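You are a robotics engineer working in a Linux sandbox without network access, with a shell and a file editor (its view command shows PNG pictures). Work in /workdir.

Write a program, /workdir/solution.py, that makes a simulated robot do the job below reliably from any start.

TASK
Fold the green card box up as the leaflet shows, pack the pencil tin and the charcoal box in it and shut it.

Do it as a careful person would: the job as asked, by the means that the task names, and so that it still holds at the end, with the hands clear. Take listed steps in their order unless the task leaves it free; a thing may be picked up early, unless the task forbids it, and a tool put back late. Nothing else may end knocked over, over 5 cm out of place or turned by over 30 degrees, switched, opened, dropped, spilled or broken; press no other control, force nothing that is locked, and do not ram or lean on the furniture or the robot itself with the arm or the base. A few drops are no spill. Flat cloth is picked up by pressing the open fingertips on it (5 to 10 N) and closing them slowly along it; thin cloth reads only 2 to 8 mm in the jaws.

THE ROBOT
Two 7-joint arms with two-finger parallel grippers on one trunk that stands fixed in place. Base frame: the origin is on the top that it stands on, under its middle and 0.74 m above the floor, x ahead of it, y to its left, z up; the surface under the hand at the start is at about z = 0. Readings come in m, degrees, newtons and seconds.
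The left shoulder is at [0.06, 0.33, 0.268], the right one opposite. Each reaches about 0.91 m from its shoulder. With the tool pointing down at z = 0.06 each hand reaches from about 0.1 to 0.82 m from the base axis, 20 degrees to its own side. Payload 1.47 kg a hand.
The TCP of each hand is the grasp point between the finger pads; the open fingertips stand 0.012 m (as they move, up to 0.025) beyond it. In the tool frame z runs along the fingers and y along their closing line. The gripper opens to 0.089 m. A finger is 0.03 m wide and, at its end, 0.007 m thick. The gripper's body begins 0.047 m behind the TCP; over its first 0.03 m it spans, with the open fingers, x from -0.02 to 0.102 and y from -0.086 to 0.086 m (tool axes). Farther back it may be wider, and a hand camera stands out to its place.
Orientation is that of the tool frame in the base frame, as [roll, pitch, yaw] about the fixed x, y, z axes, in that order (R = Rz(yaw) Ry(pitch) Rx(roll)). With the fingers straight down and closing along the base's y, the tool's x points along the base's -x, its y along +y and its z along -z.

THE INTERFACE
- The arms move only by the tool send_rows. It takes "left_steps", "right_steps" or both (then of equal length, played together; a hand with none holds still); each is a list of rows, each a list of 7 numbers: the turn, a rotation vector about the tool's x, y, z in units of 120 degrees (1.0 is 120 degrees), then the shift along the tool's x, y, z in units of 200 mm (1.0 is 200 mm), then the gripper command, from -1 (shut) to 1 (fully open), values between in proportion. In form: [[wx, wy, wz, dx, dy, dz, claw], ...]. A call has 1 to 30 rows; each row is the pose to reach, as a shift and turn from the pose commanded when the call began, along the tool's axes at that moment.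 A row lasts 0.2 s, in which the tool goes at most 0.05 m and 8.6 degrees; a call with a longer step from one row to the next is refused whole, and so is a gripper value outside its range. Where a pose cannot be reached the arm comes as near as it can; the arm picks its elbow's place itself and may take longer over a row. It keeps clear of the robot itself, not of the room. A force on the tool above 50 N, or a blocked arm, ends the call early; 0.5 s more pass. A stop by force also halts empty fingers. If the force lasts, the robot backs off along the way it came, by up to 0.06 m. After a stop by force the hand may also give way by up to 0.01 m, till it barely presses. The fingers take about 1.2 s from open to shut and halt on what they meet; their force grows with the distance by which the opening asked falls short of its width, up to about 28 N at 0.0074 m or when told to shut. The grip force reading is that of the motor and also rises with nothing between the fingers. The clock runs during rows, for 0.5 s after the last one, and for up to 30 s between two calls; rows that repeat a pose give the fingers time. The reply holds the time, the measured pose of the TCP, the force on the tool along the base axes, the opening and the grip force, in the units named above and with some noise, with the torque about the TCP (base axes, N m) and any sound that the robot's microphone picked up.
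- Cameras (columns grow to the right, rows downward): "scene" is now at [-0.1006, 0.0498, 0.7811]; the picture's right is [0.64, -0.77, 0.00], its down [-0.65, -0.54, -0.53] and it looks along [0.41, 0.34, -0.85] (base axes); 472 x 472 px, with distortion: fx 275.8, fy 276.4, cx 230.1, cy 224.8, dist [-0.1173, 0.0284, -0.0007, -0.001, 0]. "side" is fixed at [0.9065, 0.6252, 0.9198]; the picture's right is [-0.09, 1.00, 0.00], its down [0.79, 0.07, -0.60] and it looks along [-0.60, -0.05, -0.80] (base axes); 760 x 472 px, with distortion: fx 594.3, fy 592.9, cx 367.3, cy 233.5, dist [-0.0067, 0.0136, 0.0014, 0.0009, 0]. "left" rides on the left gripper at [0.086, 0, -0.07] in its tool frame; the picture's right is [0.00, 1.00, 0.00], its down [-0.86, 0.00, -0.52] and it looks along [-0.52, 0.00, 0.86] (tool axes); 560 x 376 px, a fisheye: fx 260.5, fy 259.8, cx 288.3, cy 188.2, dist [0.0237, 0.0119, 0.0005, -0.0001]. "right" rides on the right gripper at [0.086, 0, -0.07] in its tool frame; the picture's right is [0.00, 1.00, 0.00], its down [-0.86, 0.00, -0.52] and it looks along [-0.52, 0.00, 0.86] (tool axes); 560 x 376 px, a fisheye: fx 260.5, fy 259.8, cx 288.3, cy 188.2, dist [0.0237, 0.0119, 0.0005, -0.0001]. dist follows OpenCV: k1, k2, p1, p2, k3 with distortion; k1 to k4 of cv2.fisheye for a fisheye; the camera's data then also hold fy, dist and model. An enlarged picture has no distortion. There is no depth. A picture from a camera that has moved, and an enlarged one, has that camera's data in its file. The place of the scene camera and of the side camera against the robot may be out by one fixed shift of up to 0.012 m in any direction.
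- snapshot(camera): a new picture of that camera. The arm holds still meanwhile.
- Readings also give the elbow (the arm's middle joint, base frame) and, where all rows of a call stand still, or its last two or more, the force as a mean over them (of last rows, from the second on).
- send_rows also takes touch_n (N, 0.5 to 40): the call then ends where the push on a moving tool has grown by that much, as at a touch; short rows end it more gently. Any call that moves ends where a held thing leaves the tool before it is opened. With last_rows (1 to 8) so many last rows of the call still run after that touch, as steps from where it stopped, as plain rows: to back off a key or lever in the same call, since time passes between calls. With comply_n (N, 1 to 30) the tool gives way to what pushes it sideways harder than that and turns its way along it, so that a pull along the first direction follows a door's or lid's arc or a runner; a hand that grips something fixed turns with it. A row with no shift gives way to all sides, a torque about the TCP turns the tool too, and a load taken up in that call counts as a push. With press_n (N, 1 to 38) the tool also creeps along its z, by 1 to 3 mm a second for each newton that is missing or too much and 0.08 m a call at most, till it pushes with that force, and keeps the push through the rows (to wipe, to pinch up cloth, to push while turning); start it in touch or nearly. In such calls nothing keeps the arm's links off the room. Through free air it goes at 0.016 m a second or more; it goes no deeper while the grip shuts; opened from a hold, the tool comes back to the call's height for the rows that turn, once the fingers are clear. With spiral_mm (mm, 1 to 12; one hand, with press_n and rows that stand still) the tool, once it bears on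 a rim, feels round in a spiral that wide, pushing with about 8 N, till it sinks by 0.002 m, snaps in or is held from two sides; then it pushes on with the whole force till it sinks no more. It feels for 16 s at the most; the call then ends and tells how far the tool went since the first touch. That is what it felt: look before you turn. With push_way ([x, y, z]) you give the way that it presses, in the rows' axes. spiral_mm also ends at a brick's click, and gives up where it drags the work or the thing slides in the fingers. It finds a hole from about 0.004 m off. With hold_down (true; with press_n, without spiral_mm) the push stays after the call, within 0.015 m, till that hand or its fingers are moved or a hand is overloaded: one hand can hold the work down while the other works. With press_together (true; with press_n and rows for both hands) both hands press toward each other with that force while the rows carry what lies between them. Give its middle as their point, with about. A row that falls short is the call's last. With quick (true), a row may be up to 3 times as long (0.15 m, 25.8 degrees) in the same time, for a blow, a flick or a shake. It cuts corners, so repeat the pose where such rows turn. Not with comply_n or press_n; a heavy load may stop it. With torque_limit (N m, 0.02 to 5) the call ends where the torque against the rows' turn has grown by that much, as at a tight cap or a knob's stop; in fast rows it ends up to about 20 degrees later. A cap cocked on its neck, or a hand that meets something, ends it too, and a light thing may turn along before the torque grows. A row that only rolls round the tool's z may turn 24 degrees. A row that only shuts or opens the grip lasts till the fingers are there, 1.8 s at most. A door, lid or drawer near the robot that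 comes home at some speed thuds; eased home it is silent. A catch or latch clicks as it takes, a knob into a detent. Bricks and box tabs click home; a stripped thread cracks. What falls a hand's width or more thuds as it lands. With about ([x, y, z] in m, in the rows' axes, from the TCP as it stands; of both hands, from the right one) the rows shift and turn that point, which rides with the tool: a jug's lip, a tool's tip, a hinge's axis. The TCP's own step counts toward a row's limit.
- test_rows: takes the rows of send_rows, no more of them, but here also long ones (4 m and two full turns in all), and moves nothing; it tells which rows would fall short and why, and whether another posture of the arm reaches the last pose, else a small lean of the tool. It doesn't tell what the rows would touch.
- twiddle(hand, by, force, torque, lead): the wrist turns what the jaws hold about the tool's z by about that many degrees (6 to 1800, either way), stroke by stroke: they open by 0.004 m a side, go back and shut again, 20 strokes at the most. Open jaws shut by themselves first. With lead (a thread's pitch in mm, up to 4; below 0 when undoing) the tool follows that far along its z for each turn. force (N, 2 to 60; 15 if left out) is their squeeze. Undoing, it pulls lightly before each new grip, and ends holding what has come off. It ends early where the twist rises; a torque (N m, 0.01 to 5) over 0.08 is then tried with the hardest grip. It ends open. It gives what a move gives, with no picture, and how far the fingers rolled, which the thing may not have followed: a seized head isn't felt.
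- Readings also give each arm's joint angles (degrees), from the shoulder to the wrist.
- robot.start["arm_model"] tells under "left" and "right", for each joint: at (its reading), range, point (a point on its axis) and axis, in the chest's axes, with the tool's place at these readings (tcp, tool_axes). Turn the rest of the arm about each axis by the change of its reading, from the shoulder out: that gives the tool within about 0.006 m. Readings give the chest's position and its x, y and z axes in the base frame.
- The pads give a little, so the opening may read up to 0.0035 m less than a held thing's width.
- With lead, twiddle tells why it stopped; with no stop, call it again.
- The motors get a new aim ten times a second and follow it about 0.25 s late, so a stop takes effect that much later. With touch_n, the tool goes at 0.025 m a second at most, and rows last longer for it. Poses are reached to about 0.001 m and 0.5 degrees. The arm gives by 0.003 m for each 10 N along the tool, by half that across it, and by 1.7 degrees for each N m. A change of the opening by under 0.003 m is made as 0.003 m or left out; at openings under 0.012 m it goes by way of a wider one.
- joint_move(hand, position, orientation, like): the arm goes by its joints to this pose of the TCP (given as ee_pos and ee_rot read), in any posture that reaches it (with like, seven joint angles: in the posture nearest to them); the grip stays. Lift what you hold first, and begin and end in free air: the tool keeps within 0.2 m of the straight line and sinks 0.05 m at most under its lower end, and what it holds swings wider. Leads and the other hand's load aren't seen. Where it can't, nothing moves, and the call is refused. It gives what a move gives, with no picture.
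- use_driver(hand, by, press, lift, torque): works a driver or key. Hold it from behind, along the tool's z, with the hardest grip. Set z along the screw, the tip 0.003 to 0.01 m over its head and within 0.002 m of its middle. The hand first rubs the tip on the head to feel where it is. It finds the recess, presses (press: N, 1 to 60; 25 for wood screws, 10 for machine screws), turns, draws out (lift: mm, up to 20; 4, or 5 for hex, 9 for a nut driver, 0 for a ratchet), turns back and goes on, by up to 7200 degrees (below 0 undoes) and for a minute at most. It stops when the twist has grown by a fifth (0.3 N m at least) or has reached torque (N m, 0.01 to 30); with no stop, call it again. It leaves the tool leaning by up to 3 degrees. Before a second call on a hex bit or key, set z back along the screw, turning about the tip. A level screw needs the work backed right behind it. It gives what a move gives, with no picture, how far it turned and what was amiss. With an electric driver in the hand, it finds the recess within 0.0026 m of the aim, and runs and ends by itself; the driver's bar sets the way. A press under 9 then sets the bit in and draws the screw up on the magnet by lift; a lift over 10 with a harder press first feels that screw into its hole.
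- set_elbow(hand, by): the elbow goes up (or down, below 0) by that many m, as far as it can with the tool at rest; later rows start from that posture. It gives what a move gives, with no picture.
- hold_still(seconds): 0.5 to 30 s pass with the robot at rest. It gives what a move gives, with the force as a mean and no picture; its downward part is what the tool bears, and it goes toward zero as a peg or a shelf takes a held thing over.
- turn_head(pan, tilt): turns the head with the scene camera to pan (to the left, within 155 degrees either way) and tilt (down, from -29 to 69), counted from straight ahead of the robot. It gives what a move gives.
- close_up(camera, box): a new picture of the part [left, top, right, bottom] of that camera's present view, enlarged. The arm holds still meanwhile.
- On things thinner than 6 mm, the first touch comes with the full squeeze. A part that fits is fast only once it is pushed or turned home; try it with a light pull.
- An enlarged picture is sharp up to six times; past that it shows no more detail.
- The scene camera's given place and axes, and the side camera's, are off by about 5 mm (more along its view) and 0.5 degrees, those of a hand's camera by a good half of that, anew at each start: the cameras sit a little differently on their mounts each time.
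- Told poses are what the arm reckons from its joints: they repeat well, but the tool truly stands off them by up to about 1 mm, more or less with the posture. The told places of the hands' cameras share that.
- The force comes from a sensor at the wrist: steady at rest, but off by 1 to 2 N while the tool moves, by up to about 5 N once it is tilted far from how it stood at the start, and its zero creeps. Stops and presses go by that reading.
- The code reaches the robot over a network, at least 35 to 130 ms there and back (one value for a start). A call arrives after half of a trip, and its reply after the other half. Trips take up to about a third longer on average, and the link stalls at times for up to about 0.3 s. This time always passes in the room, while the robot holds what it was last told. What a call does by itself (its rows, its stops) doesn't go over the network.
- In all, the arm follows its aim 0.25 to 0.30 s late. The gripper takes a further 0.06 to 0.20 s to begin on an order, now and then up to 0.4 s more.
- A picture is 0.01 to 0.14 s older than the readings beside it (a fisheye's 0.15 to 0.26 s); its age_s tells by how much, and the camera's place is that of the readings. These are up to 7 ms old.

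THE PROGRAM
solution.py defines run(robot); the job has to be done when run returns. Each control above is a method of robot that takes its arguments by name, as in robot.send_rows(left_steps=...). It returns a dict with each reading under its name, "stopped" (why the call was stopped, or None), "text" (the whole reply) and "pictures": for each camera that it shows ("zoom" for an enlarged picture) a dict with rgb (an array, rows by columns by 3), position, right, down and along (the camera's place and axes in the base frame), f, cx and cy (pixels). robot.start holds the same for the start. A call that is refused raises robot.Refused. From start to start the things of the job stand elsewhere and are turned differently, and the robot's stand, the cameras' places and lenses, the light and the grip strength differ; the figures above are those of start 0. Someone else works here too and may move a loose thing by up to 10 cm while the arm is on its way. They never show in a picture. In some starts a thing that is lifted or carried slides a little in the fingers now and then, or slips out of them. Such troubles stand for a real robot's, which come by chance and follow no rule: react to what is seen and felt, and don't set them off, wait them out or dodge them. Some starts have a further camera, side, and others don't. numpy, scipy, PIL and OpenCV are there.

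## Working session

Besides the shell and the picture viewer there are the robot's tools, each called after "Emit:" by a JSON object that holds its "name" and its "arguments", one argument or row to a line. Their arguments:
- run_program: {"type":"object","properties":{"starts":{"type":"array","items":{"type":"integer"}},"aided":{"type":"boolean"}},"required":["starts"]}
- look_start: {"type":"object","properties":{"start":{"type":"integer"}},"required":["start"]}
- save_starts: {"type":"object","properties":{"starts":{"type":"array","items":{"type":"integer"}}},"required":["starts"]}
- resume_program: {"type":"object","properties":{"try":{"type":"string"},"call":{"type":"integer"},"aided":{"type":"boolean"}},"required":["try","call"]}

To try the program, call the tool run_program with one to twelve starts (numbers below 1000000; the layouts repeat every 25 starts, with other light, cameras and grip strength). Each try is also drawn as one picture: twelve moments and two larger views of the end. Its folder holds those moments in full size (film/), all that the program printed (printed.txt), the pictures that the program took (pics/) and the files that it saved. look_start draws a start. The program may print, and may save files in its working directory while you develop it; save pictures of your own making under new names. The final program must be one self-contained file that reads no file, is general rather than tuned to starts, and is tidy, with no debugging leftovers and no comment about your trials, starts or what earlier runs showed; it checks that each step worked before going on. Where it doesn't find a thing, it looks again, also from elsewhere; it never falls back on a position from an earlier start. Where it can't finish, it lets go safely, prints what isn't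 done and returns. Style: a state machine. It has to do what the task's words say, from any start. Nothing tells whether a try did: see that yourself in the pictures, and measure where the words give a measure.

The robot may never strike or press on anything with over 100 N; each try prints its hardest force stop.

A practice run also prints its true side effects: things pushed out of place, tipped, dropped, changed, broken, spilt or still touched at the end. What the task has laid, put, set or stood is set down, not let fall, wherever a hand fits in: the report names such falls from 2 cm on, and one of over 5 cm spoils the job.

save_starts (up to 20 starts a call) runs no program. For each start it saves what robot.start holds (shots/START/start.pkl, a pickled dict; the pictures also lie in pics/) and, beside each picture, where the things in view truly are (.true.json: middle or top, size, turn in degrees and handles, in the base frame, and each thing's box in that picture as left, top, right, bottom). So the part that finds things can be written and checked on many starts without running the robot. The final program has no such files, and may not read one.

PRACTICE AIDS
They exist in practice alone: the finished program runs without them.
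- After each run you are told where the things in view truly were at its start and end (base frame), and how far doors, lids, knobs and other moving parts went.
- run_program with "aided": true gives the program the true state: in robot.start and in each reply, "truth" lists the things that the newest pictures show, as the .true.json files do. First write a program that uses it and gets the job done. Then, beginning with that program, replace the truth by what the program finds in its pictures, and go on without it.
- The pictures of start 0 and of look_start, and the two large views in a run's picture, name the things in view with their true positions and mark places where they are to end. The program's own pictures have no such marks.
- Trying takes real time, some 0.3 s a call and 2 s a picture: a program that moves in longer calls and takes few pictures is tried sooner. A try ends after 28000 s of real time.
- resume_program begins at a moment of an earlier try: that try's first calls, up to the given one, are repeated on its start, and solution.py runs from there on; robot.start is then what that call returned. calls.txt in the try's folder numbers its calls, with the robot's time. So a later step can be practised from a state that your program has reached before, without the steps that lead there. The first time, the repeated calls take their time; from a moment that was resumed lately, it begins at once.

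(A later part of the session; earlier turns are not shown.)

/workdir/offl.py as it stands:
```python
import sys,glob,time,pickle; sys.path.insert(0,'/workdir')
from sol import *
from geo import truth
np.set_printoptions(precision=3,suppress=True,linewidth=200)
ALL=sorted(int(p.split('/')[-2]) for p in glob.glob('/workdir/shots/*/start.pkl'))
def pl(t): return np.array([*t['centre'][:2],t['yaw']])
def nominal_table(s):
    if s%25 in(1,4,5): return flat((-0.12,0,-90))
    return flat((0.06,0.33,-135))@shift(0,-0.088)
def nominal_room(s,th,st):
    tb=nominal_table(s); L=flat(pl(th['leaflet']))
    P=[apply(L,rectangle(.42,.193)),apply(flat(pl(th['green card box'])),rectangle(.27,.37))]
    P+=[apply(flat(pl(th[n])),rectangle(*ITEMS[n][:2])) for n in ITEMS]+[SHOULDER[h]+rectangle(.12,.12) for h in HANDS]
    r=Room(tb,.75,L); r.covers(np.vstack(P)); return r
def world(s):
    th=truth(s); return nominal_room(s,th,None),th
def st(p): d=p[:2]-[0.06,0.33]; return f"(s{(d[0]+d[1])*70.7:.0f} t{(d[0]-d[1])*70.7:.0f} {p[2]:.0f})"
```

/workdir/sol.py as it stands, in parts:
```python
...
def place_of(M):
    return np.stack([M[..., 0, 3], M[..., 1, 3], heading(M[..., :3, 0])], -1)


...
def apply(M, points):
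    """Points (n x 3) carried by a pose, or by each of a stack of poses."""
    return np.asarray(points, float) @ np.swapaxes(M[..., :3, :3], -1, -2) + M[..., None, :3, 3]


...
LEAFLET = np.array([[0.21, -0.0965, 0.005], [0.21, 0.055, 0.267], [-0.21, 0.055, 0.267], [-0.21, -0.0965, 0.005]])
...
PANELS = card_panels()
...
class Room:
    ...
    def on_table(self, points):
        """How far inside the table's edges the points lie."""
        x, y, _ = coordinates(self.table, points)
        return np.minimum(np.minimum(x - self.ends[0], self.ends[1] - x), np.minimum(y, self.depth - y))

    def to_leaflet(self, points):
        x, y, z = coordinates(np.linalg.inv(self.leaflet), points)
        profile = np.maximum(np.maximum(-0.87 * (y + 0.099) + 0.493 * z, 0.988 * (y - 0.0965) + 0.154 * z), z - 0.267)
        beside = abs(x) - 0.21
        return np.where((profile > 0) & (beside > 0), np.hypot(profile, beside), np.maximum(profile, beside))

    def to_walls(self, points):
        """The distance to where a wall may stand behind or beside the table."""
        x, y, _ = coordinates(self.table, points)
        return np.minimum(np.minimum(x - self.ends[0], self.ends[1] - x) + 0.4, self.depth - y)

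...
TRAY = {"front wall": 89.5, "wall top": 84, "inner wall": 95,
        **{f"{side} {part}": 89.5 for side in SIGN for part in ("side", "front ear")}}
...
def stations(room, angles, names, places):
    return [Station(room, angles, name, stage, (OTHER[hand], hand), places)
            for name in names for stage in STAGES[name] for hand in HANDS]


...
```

View /tmp/a.png

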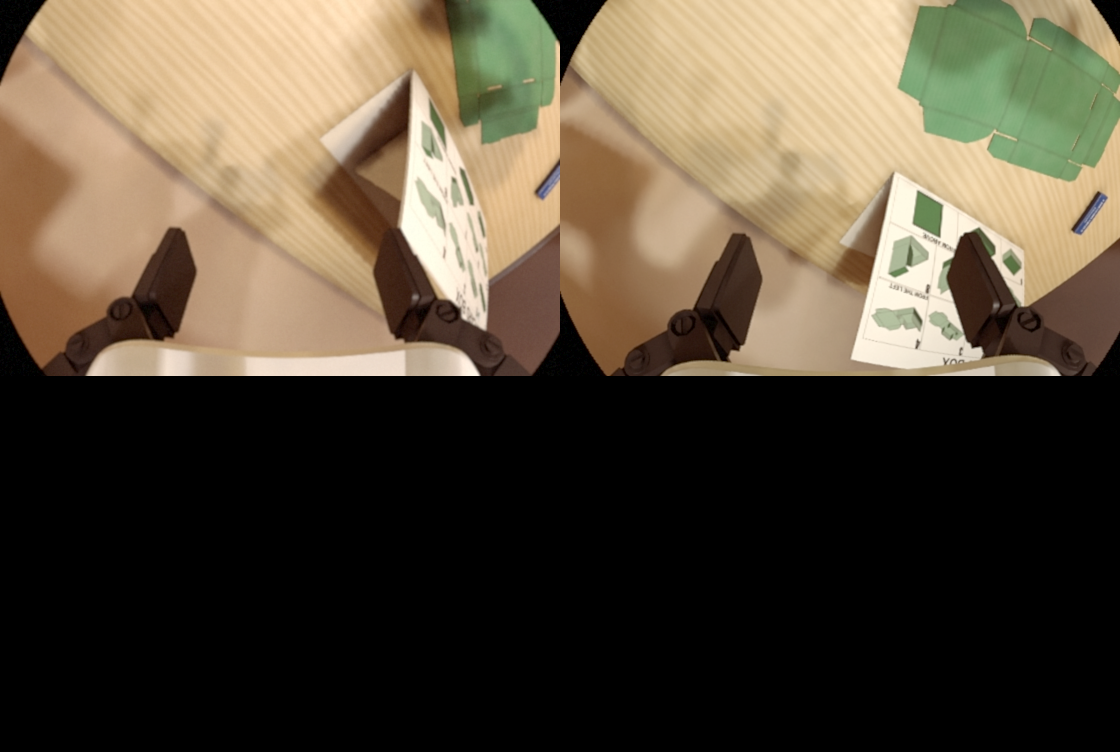

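```bash
cd /workdir && export OMP_NUM_THREADS=1 OPENBLAS_NUM_THREADS=1 && cat > d_tight.py <<'E'
from offl import *
def roomy(room,names):
    places=np.array([(x,y,a) for x in np.arange(-.05,.75,.025) for y in np.arange(-.9,.9,.025) for a in range(-180,180,10)])
    places=places[(room.on_table(places*[1,1,0])>.05)&(room.to_leaflet(places*[1,1,0])>.08)]
    ang={**dict.fromkeys(PANELS,0.),**TRAY}; out=[]
    for n in names:
        v=np.max([s.rooms for s in stations(room,ang,[n],places)],0); out.append(f"{n[:7]} {v.max()*1000:.0f} n{(v>.018).sum()}")
    return out
for s in map(int,sys.argv[1:]):
    room,th=world(s); L=place_of(room.table@room.leaflet); t=time.time()
    print(s,'leaflet',np.round(pl(th['leaflet']),2),'wall gap',round(room.to_walls(apply(room.leaflet,LEAFLET[1:3])).min(),2),np.round(np.array(room.ends),2),*roomy(room,['front wall','left side','right side']),f'{time.time()-t:.0f}s',flush=True)
E
(python d_tight.py 0 1 2 4 5 6 7 8 9 10 11 12 > /tmp/t1.txt & python d_tight.py 13 14 15 16 17 18 19 20 21 22 24 28 > /tmp/t2.txt; wait); cat /tmp/t1.txt /tmp/t2.txt
```

```text
0 leaflet [   0.55    0.29 -133.  ] wall gap 0.22 [-0.69  0.55] front w 24 n25 left si 24 n179 right s 24 n281 52s
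1 leaflet [  0.41  -0.23 -85.  ] wall gap 0.14 [-0.39  0.61] front w 19 n6 left si 24 n120 right s 24 n365 40s
2 leaflet [   0.57    0.15 -118.  ] wall gap 0.06 [-0.66  0.55] front w 24 n256 left si 24 n440 right s 24 n754 55s
4 leaflet [  0.4   -0.14 -83.  ] wall gap 0.15 [-0.39  0.59] front w 11 n0 left si 24 n7 right s 24 n35 37s
5 leaflet [  0.36   0.36 -80.  ] wall gap 0.18 [-0.86  0.39] front w 24 n34 left si 24 n1121 right s 24 n850 61s
6 leaflet [   0.45    0.12 -143.  ] wall gap 0.15 [-0.58  0.55] front w 24 n39 left si 24 n228 right s 24 n456 42s
7 leaflet [   0.56    0.22 -140.  ] wall gap 0.15 [-0.59  0.55] front w 24 n61 left si 24 n201 right s 24 n447 46s
8 leaflet [   0.47    0.09 -123.  ] wall gap 0.11 [-0.57  0.55] front w 24 n103 left si 24 n265 right s 24 n498 42s
9 leaflet [   0.47    0.16 -129.  ] wall gap 0.18 [-0.61  0.55] front w 24 n42 left si 24 n118 right s 24 n279 38s
10 leaflet [   0.69    0.28 -121.  ] wall gap 0.07 [-0.7   0.55] front w 24 n473 left si 24 n1305 right s 24 n1769 65s
11 leaflet [   0.61    0.29 -138.  ] wall gap 0.18 [-0.66  0.55] front w 24 n109 left si 24 n433 right s 24 n618 54s
12 leaflet [   0.5     0.09 -142.  ] wall gap 0.1 [-0.52  0.55] front w 24 n83 left si 24 n452 right s 24 n800 43s
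13 leaflet [   0.38    0.13 -140.  ] wall gap 0.22 [-0.59  0.55] front w 24 n7 left si 24 n99 right s 24 n204 40s
14 leaflet [   0.4     0.17 -139.  ] wall gap 0.24 [-0.59  0.55] front w 22 n3 left si 24 n44 right s 24 n92 38s
15 leaflet [   0.46    0.07 -144.  ] wall gap 0.11 [-0.59  0.55] front w 24 n92 left si 24 n431 right s 24 n744 47s
16 leaflet [   0.49    0.2  -145.  ] wall gap 0.17 [-0.69  0.55] front w 24 n9 left si 24 n93 right s 24 n254 46s
17 leaflet [   0.38    0.06 -144.  ] wall gap 0.16 [-0.55  0.55] front w 24 n30 left si 24 n266 right s 24 n480 37s
18 leaflet [   0.55    0.15 -151.  ] wall gap 0.08 [-0.58  0.55] front w 24 n65 left si 24 n317 right s 24 n668 48s
19 leaflet [   0.58    0.2  -154.  ] wall gap 0.08 [-0.59  0.55] front w 24 n48 left si 24 n248 right s 24 n502 50s
20 leaflet [   0.66    0.27 -144.  ] wall gap 0.11 [-0.65  0.55] front w 24 n234 left si 24 n733 right s 24 n984 59s
21 leaflet [   0.56    0.16 -132.  ] wall gap 0.12 [-0.57  0.55] front w 24 n172 left si 24 n375 right s 24 n730 46s
22 leaflet [   0.65    0.32 -132.  ] wall gap 0.17 [-0.7   0.55] front w 24 n236 left si 24 n756 right s 24 n976 60s
24 leaflet [   0.43    0.17 -142.  ] wall gap 0.2 [-0.61  0.55] front w 24 n7 left si 24 n83 right s 24 n194 39s
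28 leaflet [   0.49    0.21 -144.  ] wall gap 0.19 [-0.57  0.55] front w 24 n6 left si 24 n77 right s 24 n219 40s
```

```bash
cd /workdir && ls && wc -l src/* && cat build.sh && cat stub_dev.py && cat dev.py
```

```text
__pycache__
an_coll.py
build.sh
d_map.py
d_tight.py
d_way.py
dev.py
dev_old.py
ed.py
exp_coll.py
exp_drag.py
exp_sides.py
fake.py
fakes.sh
fit_coll.py
fit_coll2.py
fit_coll3.py
fk.py
geo.py
hh.py
kin.py
kin2.py
lg.sh
lib.py
maps.py
mont.py
offl.py
p_test.py
pics
pr.sh
runs
shots
sol.py
solution.py
src
src_ctx6
src_ctx7
src_ctx8
src_ctx9
start0
steps.py
stub.py
stub_dev.py
tab.py
v_balls.py
v_ch.py
v_cmp.py
v_col.py
v_crop.py
v_it3.py
v_itm.py
v_its.py
v_leaf.py
v_lf.py
v_lf2.py
v_one.py
v_rep.py
v_res.py
v_sur.py
v_thr.py
v_trk.py
   219 src/10_geometry.py
   167 src/20_room.py
   290 src/30_plan.py
   285 src/40_arms.py
   126 src/50_shot.py
   168 src/52_fit.py
   301 src/55_eyes.py
   470 src/60_skills.py
   186 src/70_job.py
  2212 total
#!/bin/bash
cat /workdir/src/*.py > /workdir/sol.py
import sys; sys.path.insert(0,'/workdir'); import dev
def run(robot): dev.quiet(robot)
"""development wrapper: logging, aided eyes, pickles for resuming"""
import sys,os,pickle,time,inspect,traceback
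sys.path.insert(0,'/workdir')
import numpy as np, sol
from sol import *
from geo import boxpose
np.set_printoptions(precision=3,suppress=True,linewidth=250)
TH={}; N=[0]; JOB=[None]; T0=time.time()
NAME={'lid flap':'flap','right lid wing':'right wing','left lid wing':'left wing'}
def note(r):
    for t in r.get('truth') or []: TH[t['name'].replace('green card box ','')]=t
def true_angles(): return {NAME.get(n,n):t['now'] for n,t in TH.items() if 'now' in t}
def true_place():
    c,a=boxpose(TH); y=TH['green card box']['yaw']; a=np.degrees(a)
    return np.array([*c,y+np.clip(wrap(a-y),-.5,.5)])
def pl(t): return np.array([*t['centre'][:2],t['yaw']])
ab=lambda n:''.join(w[0] for w in n.split()).upper()
last={}
def changed():
    out=[]
    for n,v in sorted(true_angles().items()):
        if abs(v-last.get(n,0))>0.9: out.append(f'{ab(n)}={v:.0f}'); last[n]=v
    return ' '.join(out)
def st(p): return f"({p[0]*1000:.0f},{p[1]*1000:.0f},{p[2]:.1f})"
_call=Arms.call
def call(self,control,**k):
    r=_call(self,control,**k); N[0]+=1; note(r)
    fr=[f for f in inspect.stack(0) if f.filename.endswith('sol.py')]
    who=[f for f in fr if f.function not in('call','move','wait','grip','lift','follow','arrive','shot','straighten','glance','<listcomp>')]
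    tag='<'.join(f.function for f in who[:2])+f':{who[0].lineno}' if who else ''
    h=[x for x in HANDS if x+'_steps' in k]; s=f"  {N[0]} t={self.reading['time']:.0f} {control[:4]} {tag}"
    if h: LAST[0]=h[0]
    h=LAST[0]; j=JOB[0]
    if j and j.eyes.place is not None and control in('send_rows','hold_still'):
        Bi=np.linalg.inv(j.eyes.box()); M=self.pose(h); w=self.width(h); t=apply(Bi@M,[tip_offset(w)])[0]*1000
        el=norm(posture(h,M,w)[0]-self.balls(h)[0]).max()*1000
        s+=f" {h[0]} tip={np.round(t,1)} F={np.round(Bi[:3,:3]@self.force(h),1)} w={w*1000:.1f}"+(f" el={el:.0f}" if el>40 else '')
        if self.busy and self.busy!=h: s+=f" O={np.round(Bi[:3,:3]@self.force(self.busy)).astype(int)}"
    if TH: s+=' '+changed()
    for kk in r:
        if 'out of reach' in kk or kk=='heard': s+=f' !!{kk[:12]} {str(r[kk])[:70]}'
    if r.get('stopped') and 'as much as' not in r['stopped']: s+=' STOP '+r['stopped'][11:90]
    print(s); return r
LAST=['left']
Arms.call=call
_shot=Eyes.shot
def shot(self,camera):
    s=_shot(self,camera); s.n=N[0]; return s
Eyes.shot=shot
_track=Eyes.track
def track(self,shots,worked,slack):
    t=time.process_time(); before=(self.state(),self.covariance.copy()); fit=_track(self,shots,worked,slack)
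    pickle.dump(dict(shots=[(s.n,s.picture,s.balls,s.hand) for s in shots],prior=before,worked=worked,slack=slack,truth=dict(TH),fit=fit.state),open(f'trk_{N[0]:03d}_{len(shots)}.pkl','wb'))
    print(f"  {N[0]} trk {''.join((s.hand or 's')[0] for s in shots)} {st(fit.state)} n={fit.found.sum()} f={fit.found.mean():.2f} sd={fit.spreads[:2].max()*1000:.1f},{fit.spreads[2]:.2f}",*[f"{ab(w)}={fit.state[CREASE[w]]:.0f}~{fit.spreads[CREASE[w]]:.1f}{tuple(map(int,fit.count(w)))}" for w in (sol.sets_of(worked)[0][:2] if worked else [])],f"{time.process_time()-t:.0f}s")
    return fit
Eyes.track=track
_look=Eyes.look_at_box
def look(self,*a,**k):
    r=_look(self,*a,**k)
    if TH:
        d=place_of(np.linalg.inv(flat(true_place()))@self.box()); ta=true_angles()
        print(f"  {N[0]} ERR {st(d)}",*[f"{ab(n)}{self.angles[n]-v:+.0f}" for n,v in ta.items() if abs(self.angles[n]-v)>3.5],*[n[0]+st(ierr(self,n)) for n in self.loose() if n in TH and norm(ierr(self,n)[:2])>.005])
    return r
Eyes.look_at_box=look
def ierr(e,n):
    d=place_of(np.linalg.inv(flat(pl(TH[n])))@flat(e.items[n])); d[2]=(d[2]+90)%180-90; return d
_spot=Eyes.spot_item
def spot(self,name,shots,near=None,*a):
    r=_spot(self,name,shots,near,*a)
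    if inspect.stack(0)[1].function!='spot_items':
        pickle.dump(dict(shots=[(s.n,s.picture,s.balls,s.hand,s.camera) for s in shots],name=name,near=near,truth=dict(TH)),open(f'itm_{N[0]:03d}.pkl','wb'))
        print(f"  {N[0]} item {name[0]} {st(self.items[name]) if r else 'none'}",*(['ERR',st(ierr(self,name)),f"z={TH[name]['centre'][2]*1000:.0f} tilt={TH[name].get('tilt')}"] if r and name in TH else []))
    return r
Eyes.spot_item=spot
LF=[]
_watch=Eyes.watch_leaflet
def watch(self):
    before=self.page; _watch(self)
    if 'leaflet' in TH:
        t=pl(TH['leaflet']); moved=not LF or (t!=LF[-1]).any(); LF.append(t); L=lambda a,b:st(place_of(np.linalg.inv(flat(a))@flat(b)))
        if moved or before is not self.page: print(f"# LEAFLET {N[0]} moved {L(LF[0],t)} err {L(t,place_of(self.arms.room.leaflet))}",'updated'*(before is not self.page))
    elif before is not self.page: print('# LEAFLET updated',N[0],st(self.page-before))
Eyes.watch_leaflet=watch
def dump(job,state):
    a=job.arms; keepers=(a.robot,a.reading); a.robot=None; a.reading={k:v for k,v in a.reading.items() if k!='pictures'}
    pickle.dump((job,state.__name__,N[0],dict(TH)),open(f'job_{N[0]:03d}.pkl','wb')); a.robot,a.reading=keepers
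def main(robot,eyes=None,resume=None,until=None,tries=None,hook=None):
    note(robot.start)
    if eyes: sol.Eyes=eyes
    if tries: sol.TRIES=tries
    if resume:
        job,name,N[0],th=pickle.load(open(resume,'rb')); TH.update({**th,**TH}); job.arms.robot=robot; state=getattr(job,name)
    else: job=Job(robot); state=job.survey
    JOB[0]=job
    if hook: state=hook(job) or state
    while state:
        name=state.__name__; S=job.hands.station
        if name=='choose': dump(job,state)
        elif S and name in('crease','pack','shift_box','clear'):
            print(f"# {N[0]} t={job.arms.reading['time']:.0f} {name} {job.hands.obstacle() or ''} [{S.name}] v{[x.needs[0].points[0].tolist() for x in STAGES[S.name]].index(S.stage.needs[0].points[0].tolist())} by {S.hands[1]} room={S.room*1000:.0f} at {st(place_of(job.eyes.box()))}"+(f" -> {st(S.place)}" if len(S.route)>1 else ''))
        if until and until in job.done: break
        try:
            state=state()
            if name=='check': print('# OK',S.name,round(job.eyes.angles[S.name]),*(['true',round(true_angles().get(S.name,-1))] if TH else []))
        except Failed as f:
            print(f'# TROUBLE at {N[0]} in {name}:',f); state=job.after(f)
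        except Exception:
            print('# CRASH',traceback.format_exc()[-900:]); break
    print('# END missing',sum(job.remaining(),[]),f"t={job.arms.reading['time']:.0f} calls={N[0]} wall={time.time()-T0:.0f} cpu={time.process_time():.0f}",*(['leaflet',st(LF[-1]-LF[0])] if LF else []))
def quiet(robot,**k):
    """full log to a file, only the headlines to the report"""
    import io,contextlib
    with open('log.txt','w',buffering=1) as f, contextlib.redirect_stdout(f): main(robot,**k)
    L=[l.strip() for l in open('log.txt') if l.startswith(('# TROUBLE','# END','# CRASH'))]
    print('\n'.join(x[:120] for x in L[-4:]))
```

```bash
cd /workdir && cat src/10_geometry.py src/20_room.py
```

```text
"""Folds the green card box, packs the pencil tin and the charcoal box in it and shuts it.

In each step one hand (STEADY) holds the card while the other (WORKING) folds it; which is which depends on their reach.
The box's frame has its origin under the middle of the box's floor, y toward the lid, z up.
Lengths are in metres, angles in degrees, forces in newtons. Poses are 4 x 4 matrices.
"""
import contextlib
import itertools
import re

import cv2
import numpy as np
from scipy.ndimage import map_coordinates
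from scipy.sparse import coo_matrix
from scipy.sparse.csgraph import dijkstra
from scipy.spatial import cKDTree
from scipy.spatial.transform import Rotation


class Failed(Exception):
    """A step did not work."""


class Cramped(Failed):
    """An arm had less room than was reckoned with."""


class Changed(Failed):
    """Things don't lie as they did when the step was planned."""


# ---------------------------------------------------------------------------------- geometry

def sin(angle):
    return np.sin(np.radians(angle))


def cos(angle):
    return np.cos(np.radians(angle))


def wrap(angle):
    return (angle + 180) % 360 - 180


def heading(v):
    return np.degrees(np.arctan2(v[..., 1], v[..., 0]))


def norm(v):
    return np.sqrt(dot(v, v))


def unit(v):
    return v / (norm(v)[..., None] + 1e-12)


def dot(a, b):
    return np.einsum("...i,...i->...", a, b)


def spin(vector):
    """The rotation (or rotations) by a rotation vector."""
    return Rotation.from_rotvec(vector, degrees=True).as_matrix()


def rx(angle):
    return spin([angle, 0, 0])


def ry(angle):
    return spin(np.multiply.outer(angle, [0, 1.0, 0]))


def rz(angle):
    return spin(np.multiply.outer(angle, [0, 0, 1.0]))


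def pose(R=np.eye(3), p=(0, 0, 0)):
    M = np.zeros(np.broadcast_shapes(np.shape(R)[:-2], np.shape(p)[:-1]) + (4, 4))
    M[..., :3, :3], M[..., :3, 3], M[..., 3, 3] = R, p, 1
    return M


def shift(x=0.0, y=0.0, z=0.0):
    return pose(p=(x, y, z))


def flat(place):
    """The pose of a place (x, y, yaw) on the table."""
    place = np.asarray(place, float)
    return pose(rz(place[..., 2]), place * [1, 1, 0])


def place_of(M):
    return np.stack([M[..., 0, 3], M[..., 1, 3], heading(M[..., :3, 0])], -1)


def about(R, point):
    return pose(R, point - R @ np.asarray(point, float))


def apply(M, points):
    """Points (n x 3) carried by a pose, or by each of a stack of poses."""
    return np.asarray(points, float) @ np.swapaxes(M[..., :3, :3], -1, -2) + M[..., None, :3, 3]


def coordinates(M, points):
    """The x, y and z of points (in any shape) carried by a pose."""
    return np.tensordot(M[:3, :3], points, (1, -1)) + M[:3, 3].reshape([3] + [1] * (np.ndim(points) - 1))


def turn_between(A, B):
    return Rotation.from_matrix(A[:3, :3].T @ B[:3, :3]).as_rotvec(degrees=True)


def gap(A, B):
    return norm(A[:3, 3] - B[:3, 3]), norm(turn_between(A, B))


def between(A, B, s):
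    return pose(A[:3, :3] @ spin(turn_between(A, B) * s), A[:3, 3] + (B[:3, 3] - A[:3, 3]) * s)


def rim(corners, spacing):
    """Points along a closed polygon, and the direction of its edge at each."""
    points, ways = [], []
    for a, b in zip(corners, np.roll(corners, -1, 0)):
        n = max(1, round(norm(b - a) / spacing))
        points += [a + (b - a) * (i + 0.5) / n for i in range(n)]
        ways += [unit(b - a)] * n
    return np.array(points), np.array(ways)


def rectangle(length, width, z=0.0):
    return np.array([[sx * length / 2, sy * width / 2, z] for sx, sy in ((1, 1), (-1, 1), (-1, -1), (1, -1))])


# ---------------------------------------------------------------------------------- the things

CARD = 0.003
WALL_TOP = 0.0527
FRONT_WALL_Y = -0.0782
ITEMS = {"pencil tin": (0.128, 0.044, 0.017), "charcoal box": (0.115, 0.038, 0.018)}
PACKED_Y = {"pencil tin": -0.023, "charcoal box": 0.04}
LEAFLET = np.array([[0.21, -0.0965, 0.005], [0.21, 0.055, 0.267], [-0.21, 0.055, 0.267], [-0.21, -0.0965, 0.005]])


def card_panels():
    """name: (parent, frame of its crease with x toward the free edge, outline), all as the blank lies flat."""
    def mirrored(half):
        return half + [(-x, y) for x, y in reversed(half)]

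    table = {
        "floor": (None, (0, 0, 0), mirrored([(86.5, -81.5), (86.5, 81.5)])),
        "front wall": ("floor", (0, -81.5, -90), mirrored([(88, -130.7), (88, -81.5)])),
        "wall top": ("front wall", (0, -130.7, -90), mirrored([(83.6, -137.3), (83.6, -130.7)])),
        "inner wall": ("wall top", (0, -137.3, -90),
                       mirrored([(31, -184), (31, -187), (64, -187), (64, -184), (80.7, -184), (83.6, -137.3)])),
        "back wall": ("floor", (0, 81.5, 90), mirrored([(86.5, 81.5), (86.5, 130.9)])),
        "lid": ("back wall", (0, 130.9, 90), mirrored([(83, 130.9), (83, 283.7)])),
        "flap": ("lid", (0, 283.7, 90), mirrored([(77.7, 283.7), (65.5, 324)])),
    }
    for side, s in (("right", 1), ("left", -1)):
        for name, parent, (x, y, way), outline in (
                ("side", "floor", (86.5, 20, 0), [(86.5, -78.5), (136, -78.5), (136, 78.5), (86.5, 78.5)]),
                ("front ear", f"{side} side", (112, -78.2, -90),
                 [(90.5, -78.2), (90.5, -137), (123.5, -137), (134, -118), (134, -78.2)]),
                ("back ear", f"{side} side", (112, 78.2, 90),
                 [(134, 78.2), (134, 117.5), (123.5, 135), (90.5, 135), (90.5, 78.2)]),
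                ("wing", "lid", (82, 235, 0),
                 [(82, 136), (96, 143), (111, 159), (123.3, 181), (123.3, 262), (82, 277.5)])):
            table[f"{side} {name}"] = (parent, (s * x, y, 90 + s * (way - 90)), [(s * u, v) for u, v in outline[::s]])
    return {name: (parent, flat((x / 1000, y / 1000, way)), np.array([(u, v, 0) for u, v in outline]) / 1000)
            for name, (parent, (x, y, way), outline) in table.items()}


PANELS = card_panels()


def panel_poses(angles):
    """Where each panel is in the box's frame when the creases stand at these angles."""
    hinges = np.array([crease for _, crease, _ in PANELS.values()]) @ shift(z=CARD / 2)
    turns = hinges @ pose(ry([-angles.get(name, 0) for name in PANELS])) @ np.linalg.inv(hinges)
    poses = {None: np.eye(4)}
    for (name, (parent, _, _)), turn in zip(PANELS.items(), turns):
        poses[name] = poses[parent] @ turn
    return np.array([poses[name] for name in PANELS])


def card_points(angles, spacing=0.02, names=PANELS, inset=0.0):
    """Points on the edges of these panels and across them."""
    out = []
    for M, (name, (_, _, outline)) in zip(panel_poses(angles), PANELS.items()):
        edge, middle = np.vstack([outline, rim(outline, spacing)[0]]), outline.mean(0)
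        if name in names:
            out.append(apply(M, np.vstack([edge + inset * unit(middle - edge), (edge + middle) / 2, middle])))
    return np.vstack(out)


# ---------------------------------------------------------------------------------- the hand

def down(camera):
    """Fingers straight down, the hand's camera toward this heading."""
    return rz(camera) @ rx(180)


def leaning(way, tilt, camera=0):
    """Fingers tilted to point toward the heading way; camera 0 is on top, 180 underneath."""
    return rz(way) @ ry(-tilt) @ down(camera)


def tip(R, point, width=0.0, finger=0, x=0.0):
    """The hand's pose with its fingertips' middle (or the pad's end of finger +1 or -1) at the point."""
    return pose(R, np.asarray(point, float) - R @ tip_offset(width, finger, x))


def tip_offset(width, finger=0, x=0.0):
    return np.array([x, finger * width / 2, np.sqrt(0.055 ** 2 - (width / 2 - 0.0089) ** 2) - 0.0297])


# ---------------------------------------------------------------------------------- arms and room

SHOULDER = {"left": np.array([0.06, 0.33, 0.268]), "right": np.array([0.06, -0.33, 0.268])}
HANDS = ("left", "right")
OTHER = {"left": "right", "right": "left"}
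UP = np.array([0.0, 0.0, 1.0])
MAST = [((0, 0, 0.1), (-0.13, 0, 0.75), 0.03), ((-0.06, 0, 0.09), (0.05, 0, 0.11), 0.04), ((0, 0, 0), (0, 0, 0.05), 0.055)]
COLUMN = {hand: (SHOULDER[hand] * [1, 1, 0], SHOULDER[hand], 0.068) for hand in HANDS}
PLUGS = [(foot + [0, 0, 0.025], foot + [-0.085, 0, 0.025], 0.025) for foot, _, _ in COLUMN.values()]
TRAVEL_Z = 0.33

# The right arm: each joint's offset (across, along) from the one before, and balls (link, x, y, z, radius)
# that cover its links. The left arm is its mirror image.
JOINT_OFFSETS = ((0, 0), (0, 0), (0, 0), (0.0525, 0.293), (-0.0775, 0.3425), (0, 0), (-0.076, 0.2467))
JOINT_LIMITS = np.array([[-160, -110, -100, 0, -80, -60, -160], [160, 112, 100, 190, 80, 150, 160]])
MIRROR = {"right": np.ones(7), "left": np.array([-1, 1, -1, 1, -1, 1, -1])}
LINK_BALLS = np.array([
    (0, 0, 0, 0, 70), (0, 0, 76, 0, 61), (1, 0, 64, 100, 68), (1, 0, 0, 100, 55), (1, 7, 15, 182, 65), (2, 34, 14, 288, 72),
    (3, 0, -45, 0, 52), (3, -5, -100, 5, 54), (3, -60, -90, 65, 50), (3, -75, -40, 90, 50), (3, -82, 6, 121, 56),
    (4, 10, 6, -158, 42), (4, 0, -25, -80, 38), (4, 6, -45, 9, 36), (4, 9, 23, 3, 34), (5, -48, 8, 8, 37),
    (5, -76, 0, -4, 41), (5, -76, 0, 49, 42)]) / [1, 1000, 1000, 1000, 1000]
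UPPER_BALLS, LOWER_BALLS, ARM_BALLS = 4, 12, len(LINK_BALLS)


def hand_balls(width):
    """Balls (x, y, z, radius) in the tool's frame that cover the hand."""
    balls = [(0.086, 0, -0.08, 0.025), (0.055, 0, -0.11, 0.016), (-0.04, 0, -0.1, 0.026)]
    for s in (1, -1):
        balls += [(0, s * 0.015, -0.135, 0.04), (0, s * 0.022, -0.08, 0.034), (0, s * (0.035 + 0.4 * width), -0.052, 0.018),
                  (0, s * (width / 2 + 0.002), -0.02, 0.015), (0, s * width / 2, 0.008, 0.015)]
    return np.array(balls)


def links(hand, joints):
    """For each link, its x, y and z axes and a point on its joint's axis (the TCP for the last)."""
    (x, y, z), point, frames = np.eye(3), SHOULDER[hand], np.zeros(joints.shape + (4, 3))
    angles = (joints + [0, 0, 0, 0, 0, 0, 180])[..., None]
    for k, (across, along) in enumerate(JOINT_OFFSETS):
        c, s, point = cos(angles[..., k, :]), sin(angles[..., k, :]), point + across * x + along * z
        x, y, z = (c * x - s * z, y, c * z + s * x) if k % 2 else (c * x + s * y, c * y - s * x, z)
        for row, vector in enumerate((x, y, z, point)):
            frames[..., k, row, :] = vector
    return frames


def elbow_up(hand, poses):
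    """The joint angles with the whole arm in one upright plane; exact unless the fingers lean out of it."""
    upper, fore, x, z = np.hypot(*JOINT_OFFSETS[3]), np.hypot(*JOINT_OFFSETS[4]), poses[..., :3, 0], poses[..., :3, 2]
    root = poses[..., :3, 3] - JOINT_OFFSETS[6][1] * z - SHOULDER[hand]
    outward = unit(root * [1, 1, 0])
    lean = np.degrees(np.arctan2(dot(z, outward), -z[..., 2]))
    far, high = dot(root, outward) + JOINT_OFFSETS[6][0] * cos(lean), root[..., 2] + JOINT_OFFSETS[6][0] * sin(lean)
    span = np.clip(np.hypot(far, high), 0.06, 0.648)
    pitch = np.degrees(np.arctan2(far, high) - np.arccos((span ** 2 + upper ** 2 - fore ** 2) / (2 * span * upper))) - 10.16
    bend = np.degrees(np.arccos((span ** 2 - upper ** 2 - fore ** 2) / (2 * fore * upper))) + 22.91
    offset = unit(np.cross(z, np.cross(UP, outward)))
    roll = np.degrees(np.arctan2(dot(np.cross(offset, x), z), dot(offset, x)))
    return np.stack([heading(outward), pitch, 0 * pitch, bend, 0 * pitch, 180 - lean - pitch - bend, roll], -1)


def solve(hand, poses, seed=None):
    """The joint angles for these poses that take the least turning from the seed."""
    seed = elbow_up(hand, poses) if seed is None else seed
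    joints, goals = np.array(seed).reshape(-1, 7), np.swapaxes(poses, -1, -2).reshape(-1, 4, 4)[..., :3]
    rows = np.nonzero(joints[:, 3] > 30)[0]
    for _ in range(7):
        frames = links(hand, joints[rows])
        error = np.hstack([goals[rows, 3] - frames[:, 6, 3], 0.125 * np.cross(frames[:, 6, :3], goals[rows, :3]).sum(1)])
        rows, frames, error = (part[norm(error) > 0.001] for part in (rows, frames, error))
        if not len(rows):
            break
        axes = frames[:, range(7), [2, 1, 2, 1, 2, 1, 2]]
        J = np.concatenate([np.cross(axes, frames[:, 6:, 3] - frames[:, :, 3]), 0.25 * axes], -1)
        step = np.degrees(J @ np.linalg.solve(np.swapaxes(J, 1, 2) @ J + 2e-4 * np.eye(6), error[..., None]))[..., 0]
        joints[rows] += step * np.minimum(1, 25 / norm(step))[:, None]
    return joints.reshape(seed.shape)


def posture(hand, poses, width, joints=None):
    """Centres and radii of the balls of the arm and its hand, and the room left to its limits (below 0: out of reach)."""
    joints = solve(hand, poses) if joints is None else joints
    frames, tool = links(hand, joints), hand_balls(width)
    local = np.c_[LINK_BALLS[:, 1:4] * [1, MIRROR[hand][0], 1], np.ones(ARM_BALLS)]
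    centres = (local[:, None] @ frames[..., LINK_BALLS[:, 0].astype(int), :, :])[..., 0, :]
    span, miss = norm(frames[..., 4, 3, :] - SHOULDER[hand]), norm(frames[..., 6, 3, :] - poses[..., :3, 3])
    slack = np.minimum.reduce([0.641 - span, span - 0.135, 0.1 - 20 * miss,
                               0.002 * np.minimum(joints - JOINT_LIMITS[0], JOINT_LIMITS[1] - joints).min(-1)])
    return np.concatenate([centres, apply(poses, tool[:, :3])], -2), np.r_[LINK_BALLS[:, 4], tool[:, 3]], slack


def some(balls, start, stop=None):
    return balls[0][..., start:stop, :], balls[1][start:stop]


def behind_mast(hand, points):
    """Whether that arm has to pass between the mast and its own column to get to these points."""
    return MIRROR[hand][0] * heading(points - SHOULDER[hand]) > 105


def to_capsule(points, a, b, radius):
    a, way = np.array(a, float), np.subtract(b, a)
    s = np.clip((points - a) @ way / (way @ way), 0, 1)
    return norm(points - a - s[..., None] * way) - radius


def apart(balls, others):
    """The least distance between two sets of balls."""
    (a, ra), (b, rb) = balls[:2], others[:2]
    squares = dot(a, a)[..., :, None] + dot(b, b)[..., None, :] - 2 * a @ np.swapaxes(b, -1, -2)
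    return (np.sqrt(abs(squares)) - ra[:, None] - rb).min((-1, -2))


class Room:
    """What is known to be table (a pose on its near edge with y across it, its extent and depth), and the leaflet."""

    def __init__(self, table, depth, leaflet):
        self.table, self.depth, self.leaflet = np.linalg.inv(table), depth, leaflet
        self.ends, self.caution = (np.inf, -np.inf), 0.0
        self.covers(np.vstack([apply(leaflet, rectangle(0.42, 0.193)), *(SHOULDER[hand] + rectangle(0.12, 0.12) for hand in HANDS)]))

    def covers(self, points):
        """Takes note that the table reaches under these points."""
        x, y, _ = coordinates(self.table, points)
        self.ends, self.depth = (min(self.ends[0], x.min()), max(self.ends[1], x.max())), max(self.depth, y.max())

    def on_table(self, points):
        """How far inside the table's edges the points lie."""
        x, y, _ = coordinates(self.table, points)
        return np.minimum(np.minimum(x - self.ends[0], self.ends[1] - x), np.minimum(y, self.depth - y))

    def to_leaflet(self, points):
        x, y, z = coordinates(np.linalg.inv(self.leaflet), points)
        profile = np.maximum(np.maximum(-0.87 * (y + 0.099) + 0.493 * z, 0.988 * (y - 0.0965) + 0.154 * z), z - 0.267)
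        beside = abs(x) - 0.21
        return np.where((profile > 0) & (beside > 0), np.hypot(profile, beside), np.maximum(profile, beside))

    def to_walls(self, points):
        """The distance to where a wall may stand behind or beside the table."""
        x, y, _ = coordinates(self.table, points)
        return np.minimum(np.minimum(x - self.ends[0], self.ends[1] - x) + 0.4, self.depth - y)

    def to_furniture(self, points):
        return np.minimum(self.to_walls(points), self.to_leaflet(points))

    @staticmethod
    def to_robot(points, hands=HANDS):
        """The distance to the mast and to these arms' columns."""
        return np.minimum.reduce([to_capsule(points, *part) for part in MAST + PLUGS + [COLUMN[hand] for hand in hands]])

    def gaps(self, hand, poses, width, joints=None):
        """The arm's balls at these poses, and the room left to its limits and to the robot itself,
        then that of the hand and of the elbow to the leaflet, then theirs to the walls."""
        *balls, slack = posture(hand, poses, width, joints)
        (tool, radii), (elbow, thick) = some(balls, LOWER_BALLS), some(balls, UPPER_BALLS, LOWER_BALLS)
        robot = np.minimum.reduce([(self.to_robot(tool) - radii).min(-1), (self.to_robot(elbow, []) - thick).min(-1),
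                                   apart((tool, radii), some(balls, 0, UPPER_BALLS)) + 0.005,
                                   apart(balls, (SHOULDER[OTHER[hand]][None], 0.09))])
        furniture = [(to(part) - r).min(-1) for to in (self.to_leaflet, self.to_walls) for part, r in ((tool, radii), (elbow, thick))]
        return *balls, np.stack([slack - self.caution, robot - self.caution, *furniture], -1)

    def fit(self, hand, poses, width):
        """The arm's balls at these poses, and the least room that it has. An elbow that has to swing far out counts as cramped."""
        joints = solve(hand, poses)
        centres, radii, gaps = self.gaps(hand, poses, width, joints)
        return centres, radii, np.minimum(gaps.min(-1), 0.001 * (45 - abs(joints[..., 2])) - self.caution)
```

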